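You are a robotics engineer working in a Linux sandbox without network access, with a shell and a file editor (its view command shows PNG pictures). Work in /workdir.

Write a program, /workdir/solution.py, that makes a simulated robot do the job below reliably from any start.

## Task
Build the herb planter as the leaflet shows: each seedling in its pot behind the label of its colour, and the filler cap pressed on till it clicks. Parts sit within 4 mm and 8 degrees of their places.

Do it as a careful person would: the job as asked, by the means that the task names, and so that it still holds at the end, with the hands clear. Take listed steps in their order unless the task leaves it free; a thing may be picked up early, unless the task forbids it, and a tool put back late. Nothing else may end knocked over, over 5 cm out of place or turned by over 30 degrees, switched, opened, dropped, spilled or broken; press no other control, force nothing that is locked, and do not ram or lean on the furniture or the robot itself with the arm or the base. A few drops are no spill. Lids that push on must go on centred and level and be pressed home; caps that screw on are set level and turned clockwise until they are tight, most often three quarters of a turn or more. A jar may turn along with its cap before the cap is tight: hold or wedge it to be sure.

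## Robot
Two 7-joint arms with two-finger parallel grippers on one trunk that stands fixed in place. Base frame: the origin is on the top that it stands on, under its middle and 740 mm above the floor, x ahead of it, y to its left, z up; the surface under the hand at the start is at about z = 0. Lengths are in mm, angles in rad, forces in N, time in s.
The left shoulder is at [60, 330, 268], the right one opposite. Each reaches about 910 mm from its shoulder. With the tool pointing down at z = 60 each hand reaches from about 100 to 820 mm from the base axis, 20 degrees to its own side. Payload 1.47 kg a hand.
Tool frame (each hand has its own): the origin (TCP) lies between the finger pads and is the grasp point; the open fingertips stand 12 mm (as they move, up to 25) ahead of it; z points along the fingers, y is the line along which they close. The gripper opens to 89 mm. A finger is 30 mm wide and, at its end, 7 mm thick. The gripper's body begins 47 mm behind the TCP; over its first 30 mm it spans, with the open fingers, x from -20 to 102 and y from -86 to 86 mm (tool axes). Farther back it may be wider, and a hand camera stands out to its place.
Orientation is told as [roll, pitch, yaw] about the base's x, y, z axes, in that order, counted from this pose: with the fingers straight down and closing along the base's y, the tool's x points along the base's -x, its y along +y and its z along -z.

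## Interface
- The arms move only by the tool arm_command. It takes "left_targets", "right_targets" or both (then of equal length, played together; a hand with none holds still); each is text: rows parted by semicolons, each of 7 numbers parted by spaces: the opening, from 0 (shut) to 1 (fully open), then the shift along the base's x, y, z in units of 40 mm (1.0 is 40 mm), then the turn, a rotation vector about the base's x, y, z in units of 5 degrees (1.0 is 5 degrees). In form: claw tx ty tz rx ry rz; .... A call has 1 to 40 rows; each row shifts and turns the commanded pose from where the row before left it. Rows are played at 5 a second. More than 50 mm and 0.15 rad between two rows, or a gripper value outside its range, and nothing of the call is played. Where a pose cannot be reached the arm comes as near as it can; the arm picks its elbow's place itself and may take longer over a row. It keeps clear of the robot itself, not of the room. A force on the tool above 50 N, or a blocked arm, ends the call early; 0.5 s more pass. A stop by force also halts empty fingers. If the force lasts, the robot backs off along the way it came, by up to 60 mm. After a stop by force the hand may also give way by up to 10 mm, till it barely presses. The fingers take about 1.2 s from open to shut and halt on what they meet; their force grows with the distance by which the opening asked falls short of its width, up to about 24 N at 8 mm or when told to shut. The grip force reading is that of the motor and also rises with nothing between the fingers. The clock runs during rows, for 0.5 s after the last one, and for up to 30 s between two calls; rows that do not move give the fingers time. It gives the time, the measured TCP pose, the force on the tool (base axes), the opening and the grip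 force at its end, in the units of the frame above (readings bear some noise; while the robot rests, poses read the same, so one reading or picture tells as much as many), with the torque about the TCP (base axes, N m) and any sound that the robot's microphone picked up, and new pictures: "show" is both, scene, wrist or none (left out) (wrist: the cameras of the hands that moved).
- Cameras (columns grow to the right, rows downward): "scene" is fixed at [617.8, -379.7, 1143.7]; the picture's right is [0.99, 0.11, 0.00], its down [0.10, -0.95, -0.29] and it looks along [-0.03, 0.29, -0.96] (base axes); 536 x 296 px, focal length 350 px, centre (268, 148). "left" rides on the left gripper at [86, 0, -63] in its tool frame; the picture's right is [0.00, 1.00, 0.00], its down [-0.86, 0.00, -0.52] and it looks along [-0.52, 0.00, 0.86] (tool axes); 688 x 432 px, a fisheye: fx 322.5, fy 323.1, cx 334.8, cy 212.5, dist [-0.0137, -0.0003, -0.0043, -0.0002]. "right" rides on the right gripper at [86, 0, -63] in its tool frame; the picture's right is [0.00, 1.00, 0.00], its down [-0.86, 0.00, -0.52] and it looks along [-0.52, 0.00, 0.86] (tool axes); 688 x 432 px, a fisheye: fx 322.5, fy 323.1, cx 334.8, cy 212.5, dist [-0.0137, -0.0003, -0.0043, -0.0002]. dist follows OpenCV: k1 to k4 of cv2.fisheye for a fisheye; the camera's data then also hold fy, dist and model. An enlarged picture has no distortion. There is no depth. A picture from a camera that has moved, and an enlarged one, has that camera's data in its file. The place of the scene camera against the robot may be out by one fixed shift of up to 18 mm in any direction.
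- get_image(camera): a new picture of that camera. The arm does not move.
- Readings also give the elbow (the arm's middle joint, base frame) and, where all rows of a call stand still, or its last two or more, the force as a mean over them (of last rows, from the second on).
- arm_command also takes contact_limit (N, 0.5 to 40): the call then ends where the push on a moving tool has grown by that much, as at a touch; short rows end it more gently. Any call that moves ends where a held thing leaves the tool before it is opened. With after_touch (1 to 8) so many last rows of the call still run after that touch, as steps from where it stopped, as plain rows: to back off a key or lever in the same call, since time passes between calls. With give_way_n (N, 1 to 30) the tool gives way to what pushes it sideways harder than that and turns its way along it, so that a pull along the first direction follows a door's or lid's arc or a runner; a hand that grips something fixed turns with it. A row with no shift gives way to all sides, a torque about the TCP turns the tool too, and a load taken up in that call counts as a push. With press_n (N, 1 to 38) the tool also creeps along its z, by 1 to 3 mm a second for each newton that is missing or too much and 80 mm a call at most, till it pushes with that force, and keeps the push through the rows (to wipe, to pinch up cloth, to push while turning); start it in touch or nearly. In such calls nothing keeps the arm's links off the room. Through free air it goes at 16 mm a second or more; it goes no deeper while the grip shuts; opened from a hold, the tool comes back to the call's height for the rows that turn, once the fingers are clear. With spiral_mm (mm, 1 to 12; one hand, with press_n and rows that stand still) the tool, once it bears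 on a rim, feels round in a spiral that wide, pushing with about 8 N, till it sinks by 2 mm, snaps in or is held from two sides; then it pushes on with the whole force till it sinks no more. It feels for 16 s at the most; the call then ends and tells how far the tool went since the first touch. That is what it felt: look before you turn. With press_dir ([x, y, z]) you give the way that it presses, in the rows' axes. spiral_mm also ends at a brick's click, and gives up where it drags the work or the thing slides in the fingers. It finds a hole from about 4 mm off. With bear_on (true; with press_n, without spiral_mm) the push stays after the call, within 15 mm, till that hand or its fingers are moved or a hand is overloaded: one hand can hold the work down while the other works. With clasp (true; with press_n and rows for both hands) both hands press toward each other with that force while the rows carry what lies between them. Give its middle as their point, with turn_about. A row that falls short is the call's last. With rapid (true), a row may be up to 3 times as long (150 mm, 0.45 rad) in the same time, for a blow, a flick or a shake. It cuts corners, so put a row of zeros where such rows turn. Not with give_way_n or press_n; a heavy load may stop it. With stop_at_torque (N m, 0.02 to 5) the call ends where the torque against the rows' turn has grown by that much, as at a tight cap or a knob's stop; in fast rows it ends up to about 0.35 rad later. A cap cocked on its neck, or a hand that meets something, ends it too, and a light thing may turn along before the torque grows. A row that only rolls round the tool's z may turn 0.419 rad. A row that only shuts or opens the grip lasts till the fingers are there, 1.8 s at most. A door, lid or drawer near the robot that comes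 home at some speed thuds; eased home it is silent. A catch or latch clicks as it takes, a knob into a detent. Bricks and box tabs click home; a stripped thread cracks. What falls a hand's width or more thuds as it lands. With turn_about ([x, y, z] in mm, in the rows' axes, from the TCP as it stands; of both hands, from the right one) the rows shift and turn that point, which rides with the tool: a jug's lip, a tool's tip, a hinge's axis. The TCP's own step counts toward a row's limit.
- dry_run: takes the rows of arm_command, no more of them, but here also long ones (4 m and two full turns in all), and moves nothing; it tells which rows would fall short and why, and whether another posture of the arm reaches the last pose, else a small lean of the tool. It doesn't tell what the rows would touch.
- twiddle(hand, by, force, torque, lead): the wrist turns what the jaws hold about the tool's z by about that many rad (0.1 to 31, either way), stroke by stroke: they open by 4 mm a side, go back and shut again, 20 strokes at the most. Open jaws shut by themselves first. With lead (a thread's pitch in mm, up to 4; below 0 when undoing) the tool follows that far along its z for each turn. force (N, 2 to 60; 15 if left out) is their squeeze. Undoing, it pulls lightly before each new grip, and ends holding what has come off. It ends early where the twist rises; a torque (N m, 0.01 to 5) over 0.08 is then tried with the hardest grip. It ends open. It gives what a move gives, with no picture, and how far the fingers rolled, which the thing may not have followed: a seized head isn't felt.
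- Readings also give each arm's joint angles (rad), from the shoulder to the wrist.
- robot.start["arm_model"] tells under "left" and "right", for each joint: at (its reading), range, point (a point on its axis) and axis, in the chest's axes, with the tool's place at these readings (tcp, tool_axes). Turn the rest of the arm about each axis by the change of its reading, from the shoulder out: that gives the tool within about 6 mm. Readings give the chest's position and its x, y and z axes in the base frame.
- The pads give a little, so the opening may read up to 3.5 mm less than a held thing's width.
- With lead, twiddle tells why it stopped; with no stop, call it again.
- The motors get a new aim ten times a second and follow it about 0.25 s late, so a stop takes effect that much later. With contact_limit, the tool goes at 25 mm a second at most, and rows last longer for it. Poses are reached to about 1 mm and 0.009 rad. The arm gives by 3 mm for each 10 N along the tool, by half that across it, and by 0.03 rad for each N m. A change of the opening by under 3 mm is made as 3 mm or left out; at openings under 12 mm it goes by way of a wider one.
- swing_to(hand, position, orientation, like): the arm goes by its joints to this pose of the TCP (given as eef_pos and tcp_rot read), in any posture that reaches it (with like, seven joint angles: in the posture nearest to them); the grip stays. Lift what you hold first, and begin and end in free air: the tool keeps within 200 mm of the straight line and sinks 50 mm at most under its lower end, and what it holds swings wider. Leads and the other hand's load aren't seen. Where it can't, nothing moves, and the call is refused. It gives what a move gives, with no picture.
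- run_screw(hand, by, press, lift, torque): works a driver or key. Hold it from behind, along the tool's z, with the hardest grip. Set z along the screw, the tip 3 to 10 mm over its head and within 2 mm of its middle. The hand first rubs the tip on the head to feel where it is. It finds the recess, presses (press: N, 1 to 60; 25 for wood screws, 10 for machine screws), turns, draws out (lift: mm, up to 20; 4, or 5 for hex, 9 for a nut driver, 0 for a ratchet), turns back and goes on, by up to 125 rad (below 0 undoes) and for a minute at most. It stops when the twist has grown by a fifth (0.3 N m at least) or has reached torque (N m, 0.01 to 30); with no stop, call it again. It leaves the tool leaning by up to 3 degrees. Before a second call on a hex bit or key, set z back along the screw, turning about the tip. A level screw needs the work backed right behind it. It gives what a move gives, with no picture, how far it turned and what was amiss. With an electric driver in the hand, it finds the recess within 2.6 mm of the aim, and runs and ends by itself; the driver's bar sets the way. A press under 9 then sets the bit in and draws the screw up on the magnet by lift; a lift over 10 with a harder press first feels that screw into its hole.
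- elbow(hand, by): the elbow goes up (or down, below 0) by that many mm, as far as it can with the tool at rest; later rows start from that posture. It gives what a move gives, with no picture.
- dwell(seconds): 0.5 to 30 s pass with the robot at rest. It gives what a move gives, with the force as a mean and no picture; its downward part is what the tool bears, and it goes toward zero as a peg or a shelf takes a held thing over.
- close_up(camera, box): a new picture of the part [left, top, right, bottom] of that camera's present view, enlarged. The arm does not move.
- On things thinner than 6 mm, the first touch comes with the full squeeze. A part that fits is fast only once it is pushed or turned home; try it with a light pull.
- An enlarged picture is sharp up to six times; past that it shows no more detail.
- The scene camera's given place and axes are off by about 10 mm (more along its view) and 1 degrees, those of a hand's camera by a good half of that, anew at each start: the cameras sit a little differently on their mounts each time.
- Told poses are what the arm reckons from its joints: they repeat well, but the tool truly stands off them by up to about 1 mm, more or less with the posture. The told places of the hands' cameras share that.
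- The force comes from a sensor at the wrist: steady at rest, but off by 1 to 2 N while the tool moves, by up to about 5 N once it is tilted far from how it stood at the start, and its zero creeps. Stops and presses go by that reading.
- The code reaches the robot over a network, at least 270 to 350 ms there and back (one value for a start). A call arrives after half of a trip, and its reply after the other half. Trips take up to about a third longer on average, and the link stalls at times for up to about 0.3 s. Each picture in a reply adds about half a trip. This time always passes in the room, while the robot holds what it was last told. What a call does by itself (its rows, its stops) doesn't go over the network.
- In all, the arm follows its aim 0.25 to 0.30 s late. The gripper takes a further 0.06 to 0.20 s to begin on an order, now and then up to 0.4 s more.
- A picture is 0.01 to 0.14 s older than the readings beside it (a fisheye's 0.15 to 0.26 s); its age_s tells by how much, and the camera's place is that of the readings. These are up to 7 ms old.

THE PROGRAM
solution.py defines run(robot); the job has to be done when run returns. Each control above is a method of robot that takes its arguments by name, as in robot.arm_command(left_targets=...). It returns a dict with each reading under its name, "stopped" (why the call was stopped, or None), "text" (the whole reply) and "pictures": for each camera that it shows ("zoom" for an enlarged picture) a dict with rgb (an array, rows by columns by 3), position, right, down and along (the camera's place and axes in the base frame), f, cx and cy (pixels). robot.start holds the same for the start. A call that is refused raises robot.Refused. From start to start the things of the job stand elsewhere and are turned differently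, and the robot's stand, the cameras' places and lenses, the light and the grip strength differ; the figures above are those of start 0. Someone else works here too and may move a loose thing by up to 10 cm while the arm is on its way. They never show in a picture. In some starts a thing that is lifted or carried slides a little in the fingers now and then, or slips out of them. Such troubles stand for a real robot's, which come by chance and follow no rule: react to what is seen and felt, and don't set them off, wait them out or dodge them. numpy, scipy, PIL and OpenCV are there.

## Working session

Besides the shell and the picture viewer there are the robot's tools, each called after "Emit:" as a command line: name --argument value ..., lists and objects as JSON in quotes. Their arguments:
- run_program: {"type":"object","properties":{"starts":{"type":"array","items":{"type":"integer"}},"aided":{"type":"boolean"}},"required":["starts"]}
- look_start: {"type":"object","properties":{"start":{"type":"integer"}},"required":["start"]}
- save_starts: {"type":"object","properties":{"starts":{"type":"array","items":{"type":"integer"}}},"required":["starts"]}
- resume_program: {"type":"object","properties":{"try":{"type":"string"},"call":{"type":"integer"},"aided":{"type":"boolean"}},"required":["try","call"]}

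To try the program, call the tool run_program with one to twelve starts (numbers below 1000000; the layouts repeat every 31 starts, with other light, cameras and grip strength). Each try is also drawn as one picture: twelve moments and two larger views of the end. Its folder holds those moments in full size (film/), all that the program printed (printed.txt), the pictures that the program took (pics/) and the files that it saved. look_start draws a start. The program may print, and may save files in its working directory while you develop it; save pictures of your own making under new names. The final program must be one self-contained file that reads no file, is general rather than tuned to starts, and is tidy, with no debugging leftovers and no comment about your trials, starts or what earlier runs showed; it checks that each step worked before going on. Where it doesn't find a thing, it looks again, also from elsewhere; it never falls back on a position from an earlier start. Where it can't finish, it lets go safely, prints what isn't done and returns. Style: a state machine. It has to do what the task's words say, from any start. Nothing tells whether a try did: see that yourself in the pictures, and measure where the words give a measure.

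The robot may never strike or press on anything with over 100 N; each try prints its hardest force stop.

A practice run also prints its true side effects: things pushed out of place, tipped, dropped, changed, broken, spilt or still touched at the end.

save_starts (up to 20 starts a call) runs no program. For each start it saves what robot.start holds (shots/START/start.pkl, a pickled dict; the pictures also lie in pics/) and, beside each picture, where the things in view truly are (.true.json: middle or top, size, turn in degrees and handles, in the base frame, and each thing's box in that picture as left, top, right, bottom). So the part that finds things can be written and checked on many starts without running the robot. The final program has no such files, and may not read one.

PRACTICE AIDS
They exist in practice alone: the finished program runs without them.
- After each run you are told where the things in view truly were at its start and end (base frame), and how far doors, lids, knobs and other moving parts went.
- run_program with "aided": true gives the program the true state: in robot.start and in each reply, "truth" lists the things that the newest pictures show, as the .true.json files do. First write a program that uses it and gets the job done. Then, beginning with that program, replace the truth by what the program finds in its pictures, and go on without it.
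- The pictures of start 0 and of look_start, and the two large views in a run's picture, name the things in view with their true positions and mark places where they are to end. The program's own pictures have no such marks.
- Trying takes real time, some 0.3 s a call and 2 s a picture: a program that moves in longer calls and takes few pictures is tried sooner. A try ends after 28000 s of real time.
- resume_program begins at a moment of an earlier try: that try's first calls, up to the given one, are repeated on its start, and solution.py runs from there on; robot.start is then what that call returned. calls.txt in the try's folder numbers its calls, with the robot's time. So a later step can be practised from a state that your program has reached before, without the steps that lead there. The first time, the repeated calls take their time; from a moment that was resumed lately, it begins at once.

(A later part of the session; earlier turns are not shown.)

```bash
cd /workdir/dev; wc -l src/*; cat src/70_job.py
```

```text
    71 src/10_geometry.py
   142 src/20_arm.py
   108 src/30_shapes.py
   215 src/35_parts.py
   319 src/40_view.py
   360 src/50_room.py
   165 src/60_plan.py
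   672 src/70_job.py
  2052 total


# ---------------------------------------------------------------------------------------------------- the job

SURVEY = [((430, -270, 0), 350, 180, -20), ((640, -40, 0), 340, 110, -8), ((660, -20, 0), 330, 215, -22),
          ((430, -60, 0), 430, 270, -31), ((170, 100, 0), 340, 215, -5), ((170, -130, 0), 340, 180, -5)]
SIDES = ((180, 0), (100, -5), (260, -5), (140, -28), (220, -28), (60, 15), (300, 15), (20, 0))  # yaws and leans
PADS = shift(z=12)  # the middle of the grip, in the tool frame
SLIDES = [(0, (2, 0.3, 4, 0.2, 0.2, 0.2)), (0, (2, 0.3, 3, 0.3, 4, 0.3)),  # swivels, with spreads in the tool's axes
          *((swivel, (4, 1, 5, 1, 10, 1)) for swivel in (0, 30, -30, 60, -60, 90, -90))]
STANDING = (2, 2, 0.7, 0.25, 0.25, 0.7)  # the spread of the planter's pose
DITHER = ((0, 0), (0, -1.3), (-1.3, 0), (0, 1.3), (1.3, 0), (-1.8, -1.8), (-1.8, 1.8), (1.8, 1.8), (1.8, -1.8),
          (0, 2.7), (0, -2.7), (-3, 0), (3, 0))  # along and across the planter
PRESS_FORCES = (10, 18, 26, 33, 38, 38)
SEAT_CHECKS = {  # the spread of the measure, and how far a part may be off and askew
    'trough': ((3, 3, 1, 0.3, 0.3, 1), 12, 3),
    'deck': ((2, 2, 1.5, 1, 1, 1), 2.8, 1.3),
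    None: ((2.5, 2.5, 1, 1.5, 1.5, 2), 3.0, 6.5),
}
SHOVE, NUDGE = 42, 55  # how far the planter and a loose part are pushed to make room
MAT_PLAY = (70, 50)    # how far the planter may stand off the mat's middle
MOST_TRIES = 16        # of taking a part
MOST_ROUNDS = 4        # of bringing it to its place in one grip
MOST_PRESSINGS = 3     # of the cap, which is looked at anew in between


class Stuck(Exception):
    """The job can't go on."""


class Job:
    """The state machine. Each state is a method that gives the next one."""

    def __init__(self, robot):
        self.robot = robot
        self.arm, self.idle_arm = Arm(robot, 'right'), Arm(robot, 'left')
        self.room = Room(self.arm, self.idle_arm)
        self.kinds, self.seated_deck = catalogue(), seated_deck_shape()
        self.steps = leaflet(self.kinds)
        self.views = []
        self.mat = None             # where the planter is built
        self.spots = []             # flat places from which a part has been taken
        self.elusive = []           # kinds of which a whole search has left a part unfound
        self.step = self.part = self.plan = None
        self.seating = False        # whether the plan leads to the part's seat, or only to a better place for it
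        self.in_hand = None         # the held part's pose in the tool frame
        self.shown = None           # that pose as the camera sees it
        self.seen = False           # whether the latest picture has borne that out
        self.sighted = False        # whether the planter has just been measured from farther off
        self.doubtful = []          # steps whose parts seem to have left their seats
        self.attempts = self.pressings = 0
        self.clicked = False

    def run(self):
        state = self.prepare
        while state:
            note('>', state.__name__)
            try:
                state = state()
            except (Stuck, self.robot.Refused) as reason:
                print(f'Cannot go on: {reason}')
                state = None if state in (self.let_go, self.leave) else self.let_go
        self.report()

    # ------------------------------------------------------------------------------------------------ moving

    @property
    def load(self):
        return None if self.in_hand is None else carried(self.in_hand, self.part.kind.shape.bulk(1500))

    def planner(self):
        return Planner(self.arm, self.room, None if self.in_hand is None else self.part)

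    def travel(self, goal):
        """Moves the hand over the things on the table and lets it down with care; tells whether it got there."""
        *way, over, _ = self.planner().route(self.arm.pose, goal, self.arm.asked, self.load)
        stopped = self.arm.follow([*way, over, over])
        if not stopped and distance(over, goal) > 1:
            stopped = self.arm.play(self.arm.rows([self.arm.pose, goal, goal], 5), contact_limit=10)
        note('travel', goal[:3, 3], 'top', max(p[2, 3] for p in way), 'off', distance(self.arm.pose, goal), stopped) if stopped or distance(self.arm.pose, goal) > 2.5 else 0
        return not stopped and distance(self.arm.pose, goal) < 6

    def descend(self, depth, limit, step):
        """Goes straight down by rows of that step till something is touched; gives how far it still had to go."""
        end = shift(z=-depth) @ self.arm.pose
        self.arm.follow([end], step, contact_limit=limit)
        note('descend', round(depth, 1), 'left', round(self.arm.pose[2, 3] - end[2, 3], 1), 'F', self.arm.force, (self.arm.reading['stopped'] or '')[:70], self.arm.reading.get('heard'))
        return self.arm.pose[2, 3] - end[2, 3]

    def rise(self, height):
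        self.arm.follow([shift(z=height) @ self.arm.pose] * 2, 15)

    def go_home(self):
        """Brings the arm into its usual posture, high over the table."""
        self.rise(max(0, SAFE_LEVEL - self.arm.pose[2, 3]))
        self.arm.swing_to(tool_pose(self.arm.shoulder * (1, 1, 0) + (340, 100, 320), 195))
        self.arm.set_opening(FULL_OPENING)

    # ------------------------------------------------------------------------------------------------ looking

    def look(self):
        view = View(self.arm, self.arm.picture(), self.load)
        self.views, self.arm.pose = self.views[-11:] + [view], view.tool
        return view

    def look_from(self, target, reach, yaw, lean):
        """A picture of the target from that side, or None if the hand can't get there."""
        pose, planner = aimed_at(target, reach, yaw, lean), self.planner()
        moving = hand_points(FULL_OPENING) if self.load is None else np.vstack([hand_points(self.arm.asked), self.load])
        if self.arm.strain(pose) > 3 or planner.wide.gaps(carried(pose, moving)).min() < CLEARANCE:
            return None
        if not self.arm.can_follow(planner.route(self.arm.pose, pose, self.arm.asked, self.load)):
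            return None
        self.travel(pose)
        return self.look()

    def look_around(self, target, reach):
        """Pictures of the target from several sides, each taken only when it is asked for."""
        return filter(None, (self.look_from(target, reach, *side) for side in SIDES))

    def lacking(self):
        """Whether a part has to be looked for."""
        wanted = [kind for kind in self.kinds.values() if kind not in self.elusive]
        return not self.room.loose(self.step.kind) or any(map(self.room.missing, wanted))

    def planter(self):
        """The part that carries the others: the deck once that is in, before that the trough, at first nothing."""
        return self.steps[1].part or self.steps[0].part

    def follow_planter(self, view):
        """Measures the planter anew, as standing level on the mat; tells whether the view shows it there."""
        part, visible = self.planter(), self.room.sight(without=self.planter())
        shape, height = (self.seated_deck, LEDGE) if part.kind.name == 'deck' else (part.kind.shape, 0)
        pose = levelled(part.pose, height)
        match = fit(shape, pose, STANDING, [view], visible)
        if match.edges < 0.55:
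            moved = fit(shape, pose, (12, 12, 0.3, 0.1, 0.1, 7), [view], in_the_open).pose
            match = max(match, fit(shape, moved, STANDING, [view], visible), key=lambda m: m.edges)
        note('planter', pr(match.pose), 'E%.2f C%.2f' % (match.edges, match.colours))
        if match.edges > 0.4:
            self.room.move(part, match.pose)
        return match.edges > 0.4

    def track_planter(self, view):
        """Follows the planter, and looks for its trough if it has been moved; tells whether it is found."""
        if self.follow_planter(view):
            return True
        trough, parts = self.steps[0].part, self.room.parts
        self.room.parts = [part for part in parts if not part.placed]
        found, self.room.parts = self.room.sightings(trough.kind, [view], 1), parts
        for other in found:
            before = trough.pose
            self.room.move(trough, levelled(trough.kind.nearest_turn(other.pose, before), 0))
            if self.follow_planter(view):
                return True
            self.room.move(trough, before)
        return False

    def measure_in_hand(self, view):
        """Follows the part if it has slid in the fingers; tells whether it is there at all."""
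        grip, shape, expected = self.plan.grip, self.part.kind.shape, view.tool @ self.shown
        felt = abs(self.arm.width - grip.width + 1) < 4 and self.arm.squeeze > (0.45 if grip.shut else 10)
        note('feel', self.arm.width, self.arm.squeeze, 'SLIPPED' * self.arm.slipped)
        if self.arm.slipped or not (felt or grip.shut):
            return False
        still = best = Match(expected, *agreement(outlines_of(shape, expected, [view], beside_fingers), expected))
        note('still', 'E%.2f C%.2f' % (best.edges, best.colours))
        unswivelled = still.edges
        for swivel, spread in SLIDES:
            if still.edges < 0.44 and best.edges < 0.6:
                guess = view.tool @ PADS @ spin(y=swivel) @ inv(PADS) @ self.shown
                match = fit(shape, guess, spread, [view], beside_fingers, view.tool[:3, :3])
                near = distance(match.pose @ inv(self.shown) @ PADS, view.tool @ PADS) < 11
                to_beat = max(best.edges, unswivelled if swivel else 0) + 0.15
                best = match if near and match.good and match.edges > max(0.42, to_beat) else best
                unswivelled = max(unswivelled, 0 if swivel else match.edges)
        slide = inv(view.tool) @ best.pose @ inv(self.shown)
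        note('in hand', 'best E%.2f C%.2f' % (best.edges, best.colours), pr(inv(self.shown) @ slide @ self.shown), truth_in_hand(self, view), 'SLID' * (best.pose is not expected))
        self.in_hand, self.shown, self.seen = slide @ self.in_hand, slide @ self.shown, best.score > 0.22
        return felt or best.good or best.edges > 0.42

    def held_well(self):
        """Whether the camera shows how the part hangs in the fingers, and the hand can bring it to its goal so."""
        hold, width = inv(self.in_hand), self.plan.grip.width
        if norm(turn_between(self.plan.hold, hold)) < 12:
            return self.seen
        return self.seen and self.planner().stance(self.goal() @ hold, hand_points(width, width + 10), 9) < np.inf

    # ------------------------------------------------------------------------------------------------ places

    def seat(self, step):
        """Where the part of this step belongs. Seedling and cloche go where their pot truly stands."""
        seat = self.room.of_kind(step.carrier)[0].pose @ step.seat
        for pot in self.room.of_kind(self.kinds['pot']):
            offset = pot.middle[:2] - seat[:2, 3]
            if pot.placed and step.kind is not pot.kind and norm(offset) < 3:
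                seat = shift(*np.clip(offset, -0.8, 0.8)) @ seat
        return seat

    def uncovered(self):
        """The steps, but for the cap's, whose parts sit in the deck with nothing over them."""
        covered = [step.under for step in self.steps if step.part]
        return [step for step in self.steps[2:-1] if step.part and step not in covered]

    def site(self):
        """The place nearest the mat's middle where the trough has room."""
        heights = self.room.heights(without=self.part).grown(15)
        foot = self.kinds['trough'].shape.bulk(4000)
        for place in sorted(product(range(-70, 71, 10), range(-40, 41, 10)), key=norm):
            if heights.gaps(carried(self.mat @ shift(*place), foot)).min() >= 0:
                return self.mat @ shift(*place)
        raise Stuck('there is no room for the trough on the mat')

    @property
    def fitting(self):
        """Whether the part is on its way into the planter."""
        return self.seating and self.step.carrier is not None

    def goal(self):
        """The plan's goal, kept up with the latest measure of the planter."""
        return self.part.kind.nearest_turn(self.seat(self.step), self.plan.goal) if self.fitting else self.plan.goal

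    # ------------------------------------------------------------------------------------------------ getting ready

    def prepare(self):
        """Parks the left arm with its shoulder turned aside, which leaves most room beside its column."""
        self.idle_arm.swing_to(tool_pose(self.idle_arm.shoulder * (1, 1, 0) + (370, 80, 400), 192), swivel=85)
        self.go_home()
        return self.survey

    def survey(self):
        """Pictures of the whole table; they give the deck, the mat and the leaflet's stand."""
        for sight in SURVEY:
            self.look_from(*sight)
        more = self.look_around(SURVEY[3][0], 420)
        while not self.find_landmarks():
            if next(more, None) is None:
                raise Stuck('the deck or the mat is not to be seen')
        self.room.find_stand(self.views, self.mat)
        return self.calibrate

    def find_landmarks(self):
        self.room.search(self.kinds['deck'], self.views)
        for deck in self.room.of_kind(self.kinds['deck']):
            self.balance_white(deck)
            self.mat = self.room.find_mat(self.views)
        return self.mat is not None

    def balance_white(self, deck):
        """Takes the camera's colour cast from the white deck."""
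        points = carried(deck.pose, deck.kind.shape.skin['white'])
        pixels = [view.read(view.rgb, view.project(points[in_the_open(view, points)])) for view in self.views]
        self.arm.white_balance = white_balance(np.vstack(pixels))
        for view in self.views:
            view.forget()

    def calibrate(self):
        """Views the deck from all round, to learn how the camera sits on its mount."""
        deck, shape = self.room.of_kind(self.kinds['deck'])[0], self.kinds['deck'].shape
        close = list(islice(chain(self.look_around(deck.middle, 225), self.look_around(deck.middle, 330)), 5))
        visible = self.room.sight(without=deck)
        matches = {view: fit(shape, deck.pose, (7, 7, 7, 1, 1, 2), [view], visible) for view in self.views}
        seen = {view: match.pose for view, match in matches.items()
                if match.edges > 0.45 and Outline(view, shape, match.pose, visible).share > 0.45}
        note('calibration views', np.array([m.edges for m in matches.values()]), len(seen))
        enough = sum(view in seen for view in close) >= 4
        match = calibrate(self.arm, shape, seen, visible) if enough else Match(deck.pose)
        if match.edges < 0.45:
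            self.attempts += 1
            if self.attempts > 2:
< truncated lines 281-394 >
... Planner(self.arm, self.room, self.part).nudge(NUDGE)
        note('nudge', self.part.middle, stroke and (pr(stroke[0] @ HAND_DOWN), (stroke[1] - stroke[0])[:2, 3]))
        if stroke is None:
            return self.start_afresh
        self.arm.set_opening(0)
        if self.travel(stroke[0]):
            self.arm.follow(stroke[1:], 3, contact_limit=4)
            note('nudged', self.arm.pose[:3, 3] - stroke[1][:3, 3], self.arm.force, self.arm.reading['stopped'])
            self.part.pose = shift(*(self.arm.pose - stroke[0])[:2, 3]) @ self.part.pose
        self.rise(LOOK_HEIGHT)
        self.room.strike_off(self.part)
        return self.choose

    def start_afresh(self):
        """No grip was found: the arm takes its usual posture, and the parts are looked for anew."""
        self.go_home()
        self.step.failed, self.step.tries = (), self.step.tries + 1
        for part in self.room.loose(self.step.kind):
            self.room.strike_off(part)
        return self.choose

    def approach(self):
        """Looks at the part from above its grip and again from just over it, since it may have been moved."""
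        part, plan, views = self.part, self.plan, []
        self.arm.asked = plan.grip.wide
        for close in (False, True):
            take = part.pose @ plan.hold
            top = carried(part.pose, part.kind.shape.bulk(3000))[:, 2].max()
            over = top + CLEARANCE - carried(take, hand_points(plan.grip.wide))[:, 2].min()
            if close:
                self.arm.follow([shift(z=over) @ take] * 3, 20)
            elif not self.travel(shift(z=max(LOOK_HEIGHT, over + 50)) @ take):
                return self.back_off
            views.append(self.look())
            self.room.refresh(views[-1], but=part)
            match = self.room.locate(part, views[-1:])
            note('look', pr(match.pose), 'E%.2f C%.2f' % (match.edges, match.colours), truth_of(part))
            if not match.good or distance(match.pose, part.pose) > 9:
                self.room.strike_off(part)
                self.room.search(part.kind, views[-1:])
                return self.choose
            part.pose = match.pose
        part.pose = self.room.locate(part, views).pose
        note('both', pr(part.pose))
        return self.grasp

    def back_off(self):
        """The grip has come to nothing. By turns: another grip is tried, a new search is made, or room."""
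        self.step.failed += (self.part.pose @ self.plan.hold,)
        self.rise(50)
        if len(self.step.failed) % 3 == 2:
            self.room.strike_off(self.part)
        return self.choose if len(self.step.failed) % 3 else self.look_closer

    def grasp(self):
        part, grip, planner = self.part, self.plan.grip, Planner(self.arm, self.room, self.part)
        take = part.pose @ self.plan.hold
        rise = planner.rise(take, hand_points(grip.width, grip.wide))
        if rise > grip.slack + 1.5:
            return self.choose
        take = shift(z=rise) @ take
        self.arm.follow([shift(z=self.arm.pose[2, 3] - take[2, 3]) @ take] * 2)
        short = self.descend(self.arm.pose[2, 3] - take[2, 3], 6, 5)
        if short > max(2.5, grip.slack - rise):
            return self.back_off
        if short > 1:
            self.rise(1)
        self.arm.set_opening(max(grip.shut, grip.width - 9) if grip.width > 24 else grip.shut)
        self.arm.follow([self.arm.pose])  # the fingers may be late
        note('shut', self.arm.width, self.arm.squeeze, 'F', self.arm.force, 'off', self.arm.pose[:3, 3] - take[:3, 3])
        if abs(self.arm.width - grip.width + 1) > 4:
            self.arm.set_opening(max(grip.wide, self.arm.width + 6))
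            return self.back_off
        part.score, self.arm.slipped, self.arm.asked = 1.0, False, grip.shut
        self.arm.sounds.clear()
        view = self.look()
        slack = (inv(view.tool) @ take)[:3, 3] * (1, 0, 1)
        self.in_hand = shift(*slack) @ inv(take) @ part.pose
        squashed = np.diag([1, self.arm.width / grip.width if grip.shut else 1, 1, 1]) @ self.in_hand
        match = fit(part.kind.shape, view.tool @ squashed, (0.6, 0.5, 0.5, 0.4, 0.4, 0.4), [view], beside_fingers,
                    view.tool[:3, :3])
        self.shown = inv(view.tool) @ match.pose
        note('held', pr(inv(squashed) @ self.shown), 'E%.2f C%.2f' % (match.edges, match.colours), truth_in_hand(self, view))
        if tilt_of(part.pose) < 1 and part.lowest < BOARD_TOP + 3 and part.kind.name.endswith(('pot', 'seedling')):
            self.spots.append(frame(part.pose[:3, 3]))
        return self.lift

    def lift(self):
        load = carried(self.arm.pose, self.load)
        self.rise(max(20, CARRY_LEVEL - load[:, 2].min(), CLEARANCE - self.planner().tight.gaps(load).min()))
        view = self.look()
        if not self.measure_in_hand(view):
            return self.recover
        self.room.refresh(view, but=self.part)
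        self.attempts, self.sighted = 0, False
        return self.carry

    def recover(self):
        """The part has left the fingers. Unless it may have dropped into its seat, it is looked for anew."""
        print(f'The {self.part.kind.name} has slipped from the fingers.')
        self.part.pose, self.in_hand = self.arm.pose @ self.in_hand, None
        if norm((self.part.pose - self.goal())[:2, 3]) < 8:
            return self.release
        self.room.strike_off(self.part)
        self.arm.set_opening(self.plan.grip.wide)
        return self.choose

    # ------------------------------------------------------------------------------------------------ placing it

    def carry(self):
        self.attempts += 1
        if self.attempts > MOST_ROUNDS or not self.held_well():
            return self.set_aside
        if self.seating and self.step.under:
            self.step.under.inspected = False  # a try that fails may knock it
        goal = self.goal()
        clear = CLEARANCE - self.planner().loose.gaps(carried(goal, self.part.kind.shape.bulk(1500))).min()
        hover = min(max(clear, self.step.depth * self.seating + CLEARANCE), 62)
        if self.travel(shift(z=hover) @ goal @ inv(self.in_hand)):
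            return self.align
        self.rise(30)
        return self.look_again if self.measure_in_hand(self.look()) else self.recover

    def look_again(self):
        """Something wasn't as the map has it: the place that the part goes to is viewed from farther off."""
        for view in self.look_around(self.goal()[:3, 3], 380):
            self.room.refresh(view, but=self.part)
            if not self.fitting or self.track_planter(view):
                self.sighted = True
                return self.carry
        raise Stuck('the planter is not to be seen')

    def align(self):
        """Measures the part and the planter in one picture and corrects, till the part hangs just over its seat."""
        height = self.step.depth * self.seating + 5
        for _ in range(4):
            view = self.look()
            if not self.measure_in_hand(view):
                return self.recover
            if not self.held_well():
                return self.set_aside
            if self.fitting and not self.track_planter(view) and not self.sighted:
                return self.look_again
            held, wanted = view.tool @ self.in_hand, shift(z=height) @ self.goal()
            miss, askew = wanted[:3, 3] - held[:3, 3], norm(turn_between(held, wanted))
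            note('miss', miss, 'askew %.1f' % askew)
            if norm(miss[:2]) > 20:
                return self.carry
            tool = wanted @ inv(self.in_hand) if askew > 0.7 else shift(*miss) @ view.tool
            self.arm.follow([shift(z=max(0, -miss[2])) @ tool, tool, tool], 10)
            if norm(miss) < 2 and askew < 1.5:
                break
        return self.insert

    def insert(self):
        """Lowers the part till it rests, or as far as the fingers have room. If it meets a rim, it tries beside."""
        grip, start, seated = self.plan.grip, self.arm.pose, self.goal() @ inv(self.in_hand)
        early = self.planner().rise(seated, hand_points(grip.width, grip.width + 10))
        lowest, limit = seated[2, 3] + (early or -self.step.overshoot), 7 if self.step.carrier else 12
        tips = self.part.kind.name == 'deck' and self.attempts == 1  # with one end on the rim, it goes half way in
        leeway = max((0.35 if tips else 0.6) * self.step.depth, early + 1.5)
        for aside in DITHER:
            if any(aside):
                above = shift(*self.planter().pose[:3, :2] @ aside) @ start
                self.arm.follow([shift(z=start[2, 3] - self.arm.pose[2, 3]) @ self.arm.pose, above, above], 5)
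            self.descend(self.arm.pose[2, 3] - lowest, limit, 2)
            short = self.arm.pose[2, 3] - seated[2, 3]
            note('insert', aside, 'early %.1f short %.1f' % (early, short))
            if self.arm.slipped or not self.fitting or short < leeway:
                self.step.proud = np.clip(short, 0, 5.5) * (self.step is self.steps[-1])
                return self.release
        self.rise(start[2, 3] - self.arm.pose[2, 3])
        self.sighted = False
        return self.carry

    def set_aside(self):
        """A part that can't be placed as it is held is set down in the open, to be taken anew."""
        print(f'The {self.part.kind.name} is set down for a new grip.')
        tool = self.planner().parking(self.spots, inv(self.in_hand), self.plan)
        note('park', pr(tool @ HAND_DOWN), pr(tool @ self.in_hand))
        self.plan, self.seating = replace(self.plan, goal=tool @ self.in_hand), False
        self.rise(40)
        if not self.travel(shift(z=40) @ tool) and self.arm.slipped:
            return self.recover
        self.descend(self.arm.pose[2, 3] - tool[2, 3] + 3, 7, 2)
        return self.release

    def release(self):
        self.part.pose, self.in_hand, self.step.inspected = self.goal(), None, False
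        self.arm.set_opening(min(self.plan.grip.wide, self.plan.grip.width + 20))
        self.rise(LOOK_HEIGHT - 15)
        return self.check

    def sits_right(self, part, place, views):
        """Measures a part that should be at this place; gives the match, and whether it is near enough."""
        spread, most_off, most_askew = SEAT_CHECKS.get(part.kind.name, SEAT_CHECKS[None])
        match = self.room.measure(part, views, spread, place)
        match = right_way_up(part.kind, match, views, self.room.sight(without=part))
        off = norm(Part(part.kind, match.pose).middle - Part(part.kind, place).middle)
        note('check', part.kind.name, pr(inv(place) @ match.pose), 'off %.1f E%.2f C%.2f' % (off, match.edges, match.colours), truth_of(part))
        return match, match.plain and off < most_off and norm(turn_between(match.pose, place)) < most_askew

    def check(self):
        """Sees that the part sits as it should, if need be from other sides; if it doesn't, it is taken again."""
        part, views = self.part, []
        for view in islice(chain([self.look()], self.look_around(part.middle, 230)), 3):
            views.append(view)
            if self.fitting:
                self.track_planter(view)
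            match, right = self.sits_right(part, shift(z=self.step.proud) @ self.goal(), views[-2:])
            if right or (match.good and not self.seating) or (self.step is self.steps[-1] and self.heard_click()):
                part.pose, part.placed = part.kind.nearest_turn(match.pose, self.mat), self.seating
                self.step.part = part if self.seating else None
                return self.choose
        print(f'The {part.kind.name} does not sit as it should.')
        self.room.strike_off(part)
        self.room.search(part.kind, views[::-1], part.middle)
        return self.choose

    # ------------------------------------------------------------------------------------------------ finishing

    def heard_click(self):
        return any('snap' in sound or 'click' in sound for sound in self.arm.sounds)

    def press(self):
        """Presses on the cap with shut fingers, harder by degrees, till it clicks."""
        cap = self.steps[-1].part
        self.arm.set_opening(0)
        planner, top = Planner(self.arm, self.room, cap), carried(cap.pose, [(0, 0, cap.kind.shape.size[2])])[0]
        touch = min((tool_pose(top + (0, 0, fingertip(0)), yaw) for yaw in range(0, 360, 15)),
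                    key=lambda pose: planner.stance(pose, hand_points(0)))
        if not self.travel(shift(z=8) @ touch):
            raise Stuck('the cap cannot be reached')
        self.descend(14, 3, 2)
        for force in PRESS_FORCES:
            if not self.heard_click():
                self.arm.push_down(force)
                note('press', force, self.arm.pose[:3, 3] - touch[:3, 3], self.arm.force, self.arm.sounds)
        self.rise(LOOK_HEIGHT)
        self.clicked, self.steps[-1].proud, self.pressings = self.heard_click(), 0.0, self.pressings + 1
        if not self.clicked and self.pressings == MOST_PRESSINGS:
            raise Stuck('the cap does not click')
        self.doubtful += [] if self.clicked else self.steps[-1:]
        for step in self.steps:
            step.inspected = False
        return self.choose

    def inspect(self):
        """A look from two sides at the parts in the deck, before they are covered and once all is done."""
        self.arm.set_opening(FULL_OPENING)
        views = list(filter(None, (self.look_from(self.planter().middle, 270, yaw, -5) for yaw in (100, 260))))
        for view in views:
            self.track_planter(view)
        for step in self.uncovered():
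            step.inspected, place = True, step.kind.nearest_turn(self.seat(step), step.part.pose)
            if not (views and self.sits_right(step.part, place, views)[1]):
                self.doubtful.append(step)
        return self.choose

    def check_again(self):
        """A part that seems to have left its seat is checked like one that has just been let go."""
        self.arm.set_opening(FULL_OPENING)
        self.step = self.doubtful.pop()
        self.part, self.step.part = self.step.part, None
        self.part.placed = False
        self.plan, self.seating = replace(self.plan, goal=self.part.pose), True
        return self.check

    def let_go(self):
        """Sets down whatever is still held."""
        if self.in_hand is not None:
            self.descend(max(0, carried(self.arm.pose, self.load)[:, 2].min()), 4, 3)
            self.arm.set_opening(self.plan.grip.wide)
            self.in_hand = None
        return self.leave

    def leave(self):
        self.rise(max(0, SAFE_LEVEL - self.arm.pose[2, 3]))
        return None

    def report(self):
        undone = [step.kind.name for step in self.steps if step.part is None]
        if not self.clicked:
            undone.append("the cap's click")
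        print('Not done: ' + ', '.join(undone) if undone else 'The herb planter is built.')


def run(robot):
    Job(robot).run()
```

```bash
cd /workdir/dev; cat src/40_view.py; cat mk.sh; ls
```

```text
# ---------------------------------------------------------------------------------------------------- pictures

EDGE_BLURS = (1.0, 2.5, 6.0)
STRAY = 0.005       # what it counts against a pose to lie one spread from the guess
CANNOT_TELL = 0.45  # the agreement of a colour that is hidden or too dark
SURE = 0.52         # the score that leaves no doubt of a match


class View:
    """One picture of a wrist camera."""

    def __init__(self, arm, picture, load=None):
        self.arm, self.rgb, self.opening, self.load = arm, picture['rgb'], arm.width, load
        self.focal, self.centre = np.array([picture['f'], picture['fy']]), np.array([picture['cx'], picture['cy']])
        self.lens = np.r_[picture['dist'][::-1], 1]
        axes = Rotation.from_matrix(np.array([picture['right'], picture['down'], picture['along']]).T).as_matrix()
        self.told = frame(picture['position'], axes)
        self.tool = self.told @ inv(CAMERA_MOUNT)

    @property
    def camera(self):
        return self.told @ self.arm.mount_error

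    def forget(self):
        """Drops what was worked out before the camera's mount and colour cast were known."""
        for name in ('clear', 'beyond_load', 'colours', 'edge_maps'):
            self.__dict__.pop(name, None)

    @property
    def eye(self):
        return self.camera[:3, 3]

    def project(self, points):
        camera = self.camera
        local = (points - camera[:3, 3]) @ camera[:3, :3]
        radius = np.hypot(local[..., 0], local[..., 1]) + 1e-9
        angle = np.minimum(np.arctan2(radius, local[..., 2]), 1.5)
        bent = angle * np.polyval(self.lens, angle ** 2)
        return local[..., :2] * (bent / radius)[..., None] * self.focal + self.centre

    def point_at(self, pixel, height):
        """Where the ray through a pixel comes down to this height."""
        offset = (pixel - self.centre) / self.focal
        radius = angle = norm(offset) + 1e-9
        for _ in range(5):
            angle = radius / np.polyval(self.lens, angle ** 2)
        ray = self.camera[:3, :3] @ np.r_[np.sin(angle) * offset / radius, np.cos(angle)]
        return self.eye + (height - self.eye[2]) * ray / min(ray[2], -0.05)

    def scale_at(self, point):
        """Pixels for each millimetre."""
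        return self.focal[0] / norm(point - self.eye)

    def read(self, image, pixels):
        index = np.clip(pixels + 0.5, 0, np.array(image.shape[1::-1]) - 1).astype(int)
        return image[index[..., 1], index[..., 0]]

    @cached_property
    def clear(self):
        """The pixels that show the room, not the lens's rim or the fingers."""
        mask = np.zeros(self.rgb.shape[:2], np.uint8)
        cv2.circle(mask, tuple(self.centre.astype(int).tolist()), int(self.focal[0] * 1.02), 1, -1)
        for piece in finger_pieces(self.opening):
            cv2.fillConvexPoly(mask, self.hull(carried(self.tool, piece)), 0)
        return cv2.erode(mask, np.ones((7, 7), np.uint8), borderValue=0)

    @cached_property
    def beyond_load(self):
        """The clear pixels that the held part doesn't cover."""
        mask = self.clear.copy()
        if self.load is not None:
            cv2.fillConvexPoly(mask, self.hull(carried(self.tool, self.load)), 0)
        return cv2.erode(mask, np.ones((3, 3), np.uint8))

    def hull(self, points):
        return cv2.convexHull(self.project(points).round().astype(np.int32))

    @cached_property
    def colours(self):
        """For each colour, how well each pixel agrees with it, in percent."""
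        balanced = np.clip(cv2.GaussianBlur(self.rgb, (0, 0), 0.7) * self.arm.white_balance / 255, 0, 1)
        hue, saturation, value = cv2.split(cv2.cvtColor(balanced.astype(np.float32), cv2.COLOR_RGB2HSV))

        def within(values, low, high, softness):
            return np.clip(0.5 + np.minimum(values - low, high - values) / softness, 0, 1)

        maps = {}
        for name, (hues, saturations, values) in COLOURS.items():
            middle, half = np.mean(hues), np.ptp(hues) / 2
            agrees = within(abs((hue - middle + 180) % 360 - 180), -9, half + 9 * (half >= 180), 6)
            for channel, (low, high) in ((saturation, saturations), (value, values)):
                agrees = agrees * within(channel, low - (low == 0), high + (high == 1), 0.08)
            if name == 'yellow':  # glaring wood looks yellow too
                agrees[self.rgb[..., 0] > 249] *= CANNOT_TELL
            elif name == 'glass':  # what is in it hides the tint
                agrees = np.maximum(agrees, 0.25)
            elif name == 'teal':
                agrees = np.maximum(agrees, CANNOT_TELL * (value < 0.14))
            maps[name] = np.rint(100 * agrees).astype(np.uint8) * self.clear
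        return maps

    @cached_property
    def edge_maps(self):
        """Thin edges as vectors of twice their normal's angle, in percent, blurred by each of EDGE_BLURS."""
        image = cv2.GaussianBlur(self.rgb.astype(np.float32), (0, 0), 0.8)
        dx, dy = cv2.Sobel(image, -1, 1, 0), cv2.Sobel(image, -1, 0, 1)
        thin = cv2.Canny((4 * dx).astype(np.int16), (4 * dy).astype(np.int16), 40, 70, L2gradient=True) > 0
        xx, yy, xy = (dx * dx).sum(2), (dy * dy).sum(2), (dx * dy).sum(2)
        vectors = np.dstack([xx - yy, 2 * xy]) * (thin * self.clear / (xx + yy + 1500))[..., None]
        maps = [cv2.GaussianBlur(vectors.astype(np.float32), (0, 0), blur) * blur * 2.5 for blur in EDGE_BLURS]
        return [np.rint(100 * m / np.maximum(1, norm(m, axis=2, keepdims=True))).astype(np.int8) for m in maps]


def blobs(mask):
    """Middle and area (of the convex hull, in pixels) of each patch in a mask."""
    mask = cv2.morphologyEx(mask, cv2.MORPH_CLOSE, np.ones((3, 3), np.uint8))
    for contour in cv2.findContours(mask, cv2.RETR_EXTERNAL, cv2.CHAIN_APPROX_SIMPLE)[0]:
        moments = cv2.moments(cv2.convexHull(contour))
        if moments['m00'] > 12:
            yield np.array([moments['m10'], moments['m01']]) / moments['m00'], moments['m00']


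class Outline:
    """The edges and colours that a view should show of a shape that is near this pose."""

    def __init__(self, view, shape, pose, visible):
        self.view = view
        self.scale = view.scale_at(carried(pose, shape.middle)[0])
        eye = carried(inv(pose), [view.eye])[0]
        edges = shape.edges(eye)
        edges = edges[~shape.hides(edges[:, :3], eye)]
        seen = visible(view, carried(pose, edges[:, :3]))
        self.share = seen.mean() if len(seen) else 0.0
        self.points = edges[seen, :3]
        along = (view.project(carried(pose, self.points + 0.1 * edges[seen, 3:]))
                 - view.project(carried(pose, self.points))) * 10
        self.lengths = np.minimum(norm(along, axis=1) * shape.edge_step, 4) + 1e-9
        angle = np.arctan2(along[:, 0], -along[:, 1])
        self.normals, self.doubled = np.c_[np.cos(angle), np.sin(angle)], np.c_[np.cos(2 * angle), np.sin(2 * angle)]
        self.weight = self.lengths.sum()
        self.skin = {}
        for colour, points in shape.skin.items():
            points = points if colour == 'glass' else points[~shape.hides(points, eye)]
            points = points[visible(view, carried(pose, points))]
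            if len(points) > 8:
                self.skin[colour] = points
        self.targets = self.trust = None

    def edge_score(self, poses, level=0):
        vectors = self.view.read(self.view.edge_maps[level], self.view.project(carried(poses, self.points)))
        return (vectors * self.doubled).sum(-1) @ self.lengths / self.weight / 100

    def colour_score(self, poses):
        scores = [self.view.read(self.view.colours[colour], self.view.project(carried(poses, points))).mean(-1)
                  for colour, points in self.skin.items()]
        return np.prod(scores, axis=0) ** (1 / len(scores)) / 100 if scores else CANNOT_TELL

    def snap(self, pose, gate):
        """Finds for each edge point the picture's edge that lies across from it, within about gate pixels."""
        offsets = np.arange(-int(5 * gate + 4), int(5 * gate + 5)) / 2
        pixels = self.view.project(carried(pose, self.points))
        across = pixels[:, None] + self.normals[:, None] * offsets[:, None]
        image, sideways = self.view.rgb.astype(np.float32), self.normals[:, None, ::-1] * (-1, 1)
        profile = sum(cv2.remap(image, (across + k * sideways).astype(np.float32), None, cv2.INTER_CUBIC)
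                      for k in (-1, 0, 1)) / 3
        strength = 2 * norm(gaussian_filter1d(profile, 1.6, axis=1, order=1, mode='nearest'), axis=2)
        before, here, after = strength[:, :-2], strength[:, 1:-1], strength[:, 2:]
        peaks = (here > before) & (here >= after) & (here > 2)
        merit = peaks * np.sqrt(here) * np.exp(-0.5 * (offsets[1:-1] / gate) ** 2)
        best = np.arange(len(merit)), merit.argmax(axis=1)
        fine = (before - after)[best] / np.minimum((before + after - 2 * here)[best], -1e-9) / 4
        offset = offsets[1:-1][best[1]] + np.clip(fine, -0.5, 0.5)
        self.targets = pixels + self.normals * offset[:, None]
        trust = peaks[best] * np.minimum(here[best] / 15, 1) * self.lengths / 25 / (1 + (offset / gate) ** 2)
        self.trust = np.sqrt(trust) / max(0.4, 0.15 * self.scale)

    def misses(self, pose):
        """How far the edge points lie from the edges found for them, weighted by trust."""
        return ((self.view.project(carried(pose, self.points)) - self.targets) * self.normals).sum(1) * self.trust


@dataclass
class Match:
    """A pose of a part, and how well edges and colours agree with it (0 to 1)."""
    pose: np.ndarray
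    edges: float = 0.0
    colours: float = 0.0
    doubt: float = 0.0
    views: int = 0
    faint: bool = False  # glass has faint edges, for which its tint makes up
    length: float = 0.0  # of the edges that should show, in pixels

    @property
    def score(self):
        return 0.7 * self.edges + 0.3 * self.colours - self.doubt

    @property
    def good(self):
        """Whether it may be taken for the part, if that is known to be near."""
        enough = [(0.3, 0.35), (0.48, 0.12)] + [(0.23, 0.52)] * self.faint
        return any(self.edges > edges and self.colours > colours for edges, colours in enough)

    @property
    def plain(self):
        """Whether the pose is exact enough to judge the part's seat by."""
        return self.good and self.edges > (0.36 if self.faint and self.colours > 0.52 else 0.45)

    @property
    def telling(self):
        """Whether it may be taken for a part that could be anywhere."""
        return self.good and self.colours > 0.35 and self.score > (0.3 if self.views > 1 else SURE)


def outlines_of(shape, pose, views, visible):
    outlines = [Outline(view, shape, pose, visible) for view in views]
    return [outline for outline in outlines if len(outline.points) > (15 if outline.share > 0.2 else 50)]


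def agreement(outlines, poses, level=0):
    """Edge and colour scores over all outlines; little to be seen gives a low score."""
    total = sum(outline.weight for outline in outlines) + 10
    return (sum(outline.weight * outline.edge_score(poses, level) for outline in outlines) / total,
            sum(outline.weight * outline.colour_score(poses) for outline in outlines) / total)


def fit(shape, guess, spread, views, visible, axes=np.eye(3), trusted=True):
    """The pose near the guess that agrees best with the views.

    spread tells how far the guess may be off: shifts along the axes and turns about them.
    """
    middle = carried(guess, shape.middle)[0]
    spread, chance = np.array(spread, float), np.random.default_rng(0)

    def poses_at(x):
        poses = np.tile(guess, (len(x), 1, 1))
        turns = Rotation.from_rotvec(x[:, 3:] * spread[3:] @ axes.T, degrees=True).as_matrix()
        poses[:, :3, :3] = turns @ guess[:3, :3]
        poses[:, :3, 3] = turns @ (guess[:3, 3] - middle) + middle + x[:, :3] * spread[:3] @ axes.T
        return poses

    def sample():
        x, scatter, outlines = np.zeros(6), np.eye(6), []
        lever = spread * np.r_[1, 1, 1, [np.radians(norm(shape.size) / 4)] * 3]
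        for attempt in range(9):
            if attempt % 3 == 0:
                outlines = outlines_of(shape, poses_at(x[None])[0], views, visible)
            scale = max([outline.scale for outline in outlines], default=0)
            pixels = np.sqrt(np.diag(scatter) @ lever ** 2 / 3) * scale
            if pixels < 0.8:
                break
            trials = np.vstack([x, chance.multivariate_normal(x, scatter, 150)])
            edges, colours = agreement(outlines, poses_at(trials), np.searchsorted((2.5, 7), pixels))
            best = trials[np.argsort(STRAY * (trials ** 2).sum(1) - edges - 0.6 * colours)[:12]]
            x, scatter = best.mean(0), 0.8 * np.cov(best.T) + 0.2 * scatter
        return x

    def settle(x):
        outlines = []
        for attempt, gate in enumerate((2.5, 2.0, 1.5, 1.2, 1.0, 0.8, 0.8)):
            pose = poses_at(x[None])[0]
            if attempt % 3 == 0:
                outlines = outlines_of(shape, pose, views, visible)
            for outline in outlines:
                outline.snap(pose, gate)
            x = improve(lambda y: np.concatenate([y] + [o.misses(poses_at(y[None])[0]) for o in outlines]), x)
        pose = poses_at(x[None])[0]
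        return Match(pose, *agreement(outlines, pose), STRAY * x @ x, len(outlines), 'glass' in shape.skin,
                     sum(outline.weight for outline in outlines))

    starts = [np.zeros(6)] * trusted + [sample()]
    return max(map(settle, starts), key=lambda match: match.score)


def right_way_up(kind, match, views, visible):
    """A cap on its head shows all the edges of an upright one; only the further edges of its plug tell it apart."""
    if kind.twin is None or not match.good or 30 < tilt_of(match.pose) < 150:
        return match
    twin = fit(kind.shape, match.pose @ kind.twin, (2.5, 2.5, 2.5, 1, 1, 1), views, visible)
    upright, inverted = sorted((match, twin), key=lambda m: tilt_of(m.pose))
    note('way up', round(inverted.edges * inverted.length / (upright.edges * upright.length + 1e-9), 2))
    return inverted if inverted.edges * inverted.length > 1.14 * upright.edges * upright.length else upright


def white_balance(pixels):
    """The gains that make these pixels grey, leaving out dark and glaring ones."""
    pixels = pixels[(pixels.min(axis=1) > 140) & (pixels.max(axis=1) < 246)].astype(float)
    return 1 / np.median(pixels / pixels.mean(axis=1, keepdims=True), axis=0) if len(pixels) > 30 else np.ones(3)


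def improve(residuals, x):
    """One Gauss-Newton step."""
    here = residuals(x)
    slopes = np.array([residuals(x + 1e-4 * unit) - here for unit in np.eye(len(x))]).T / 1e-4
    return x - np.linalg.lstsq(slopes, here, rcond=None)[0]


def calibrate(arm, shape, seen, visible):
    """Finds how the camera truly sits on its mount from views of one part, given with the pose that each showed."""
    outlines, poses = [Outline(view, shape, pose, visible) for view, pose in seen.items()], list(seen.values())
    for outline, pose in zip(outlines, poses):
        outline.snap(pose, 1.0)
    mount_error, x = arm.mount_error, np.zeros(12)

    def apply(y):
        arm.mount_error = mount_error @ shift(*y[:3]) @ spin(*y[3:6])
        return poses[-1] @ shift(*y[6:9]) @ spin(*y[9:])

    def residuals(y):
        pose = apply(y)
        return np.concatenate([y[:3] / 4, y[3:6] / 0.5] + [outline.misses(pose) for outline in outlines])

    for gate in (None, None, 1.5, 1.0, 0.8):
        for outline in outlines if gate else ():
            outline.snap(apply(x), gate)
        x = improve(residuals, x)
    pose = apply(x)
    return Match(pose, *agreement(outlines, pose))

#!/bin/bash
cd /workdir/dev; cat src/*.py > sol.py
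if [ "$1" = dev ]; then cat sol.py $2 harness.py > ../solution.py; fi
if [ "$1" = final ]; then grep -v '^ *note(' sol.py > ../solution.py; fi
printf '\nnote = lambda *a: None\ntruth_of = lambda p: ""\ntruth_in_hand = lambda *a: ""\npr = lambda T: ""\n' >> sol.py
a1.py
a2.py
a3.py
a4.py
a5.py
a6.py
ba.py
cam0.py
d1.py
d2.py
d3.py
d4.py
d5.py
d6.py
d7.py
d8.py
d9.py
deck11.pkl
drops.py
e1.py
e2.py
e3.py
e4.py
ed.py
fit0.py
harness.py
held.py
kin0.py
lib0.py
lint.py
logs.py
mk.sh
mkresume.py
mont.py
off.py
pm.py
rp.py
slips.py
sm.sh
sol.py
src
src_v1
src_v2
src_v3
src_v4
src_v5
src_v6
src_v7
t1.py
t10.py
t11.py
t12.py
t13.py
t14.py
t15.py
t16.py
t2.py
t20.py
t21.py
t22.py
t23.py
t24.py
t25.py
t3.py
t30.py
t31.py
t32.py
t33.py
t34.py
t35.py
t4.py
t40.py
t41.py
t42.py
t43.py
t44.py
t45.py
t46.py
t47.py
t48.py
t49.py
t5.py
t50.py
t51.py
t52.py
t53.py
t54.py
t55.py
t56.py
t6.py
t7.py
t8.py
t9.py
tl.sh
tr.sh
x_probe.py
```

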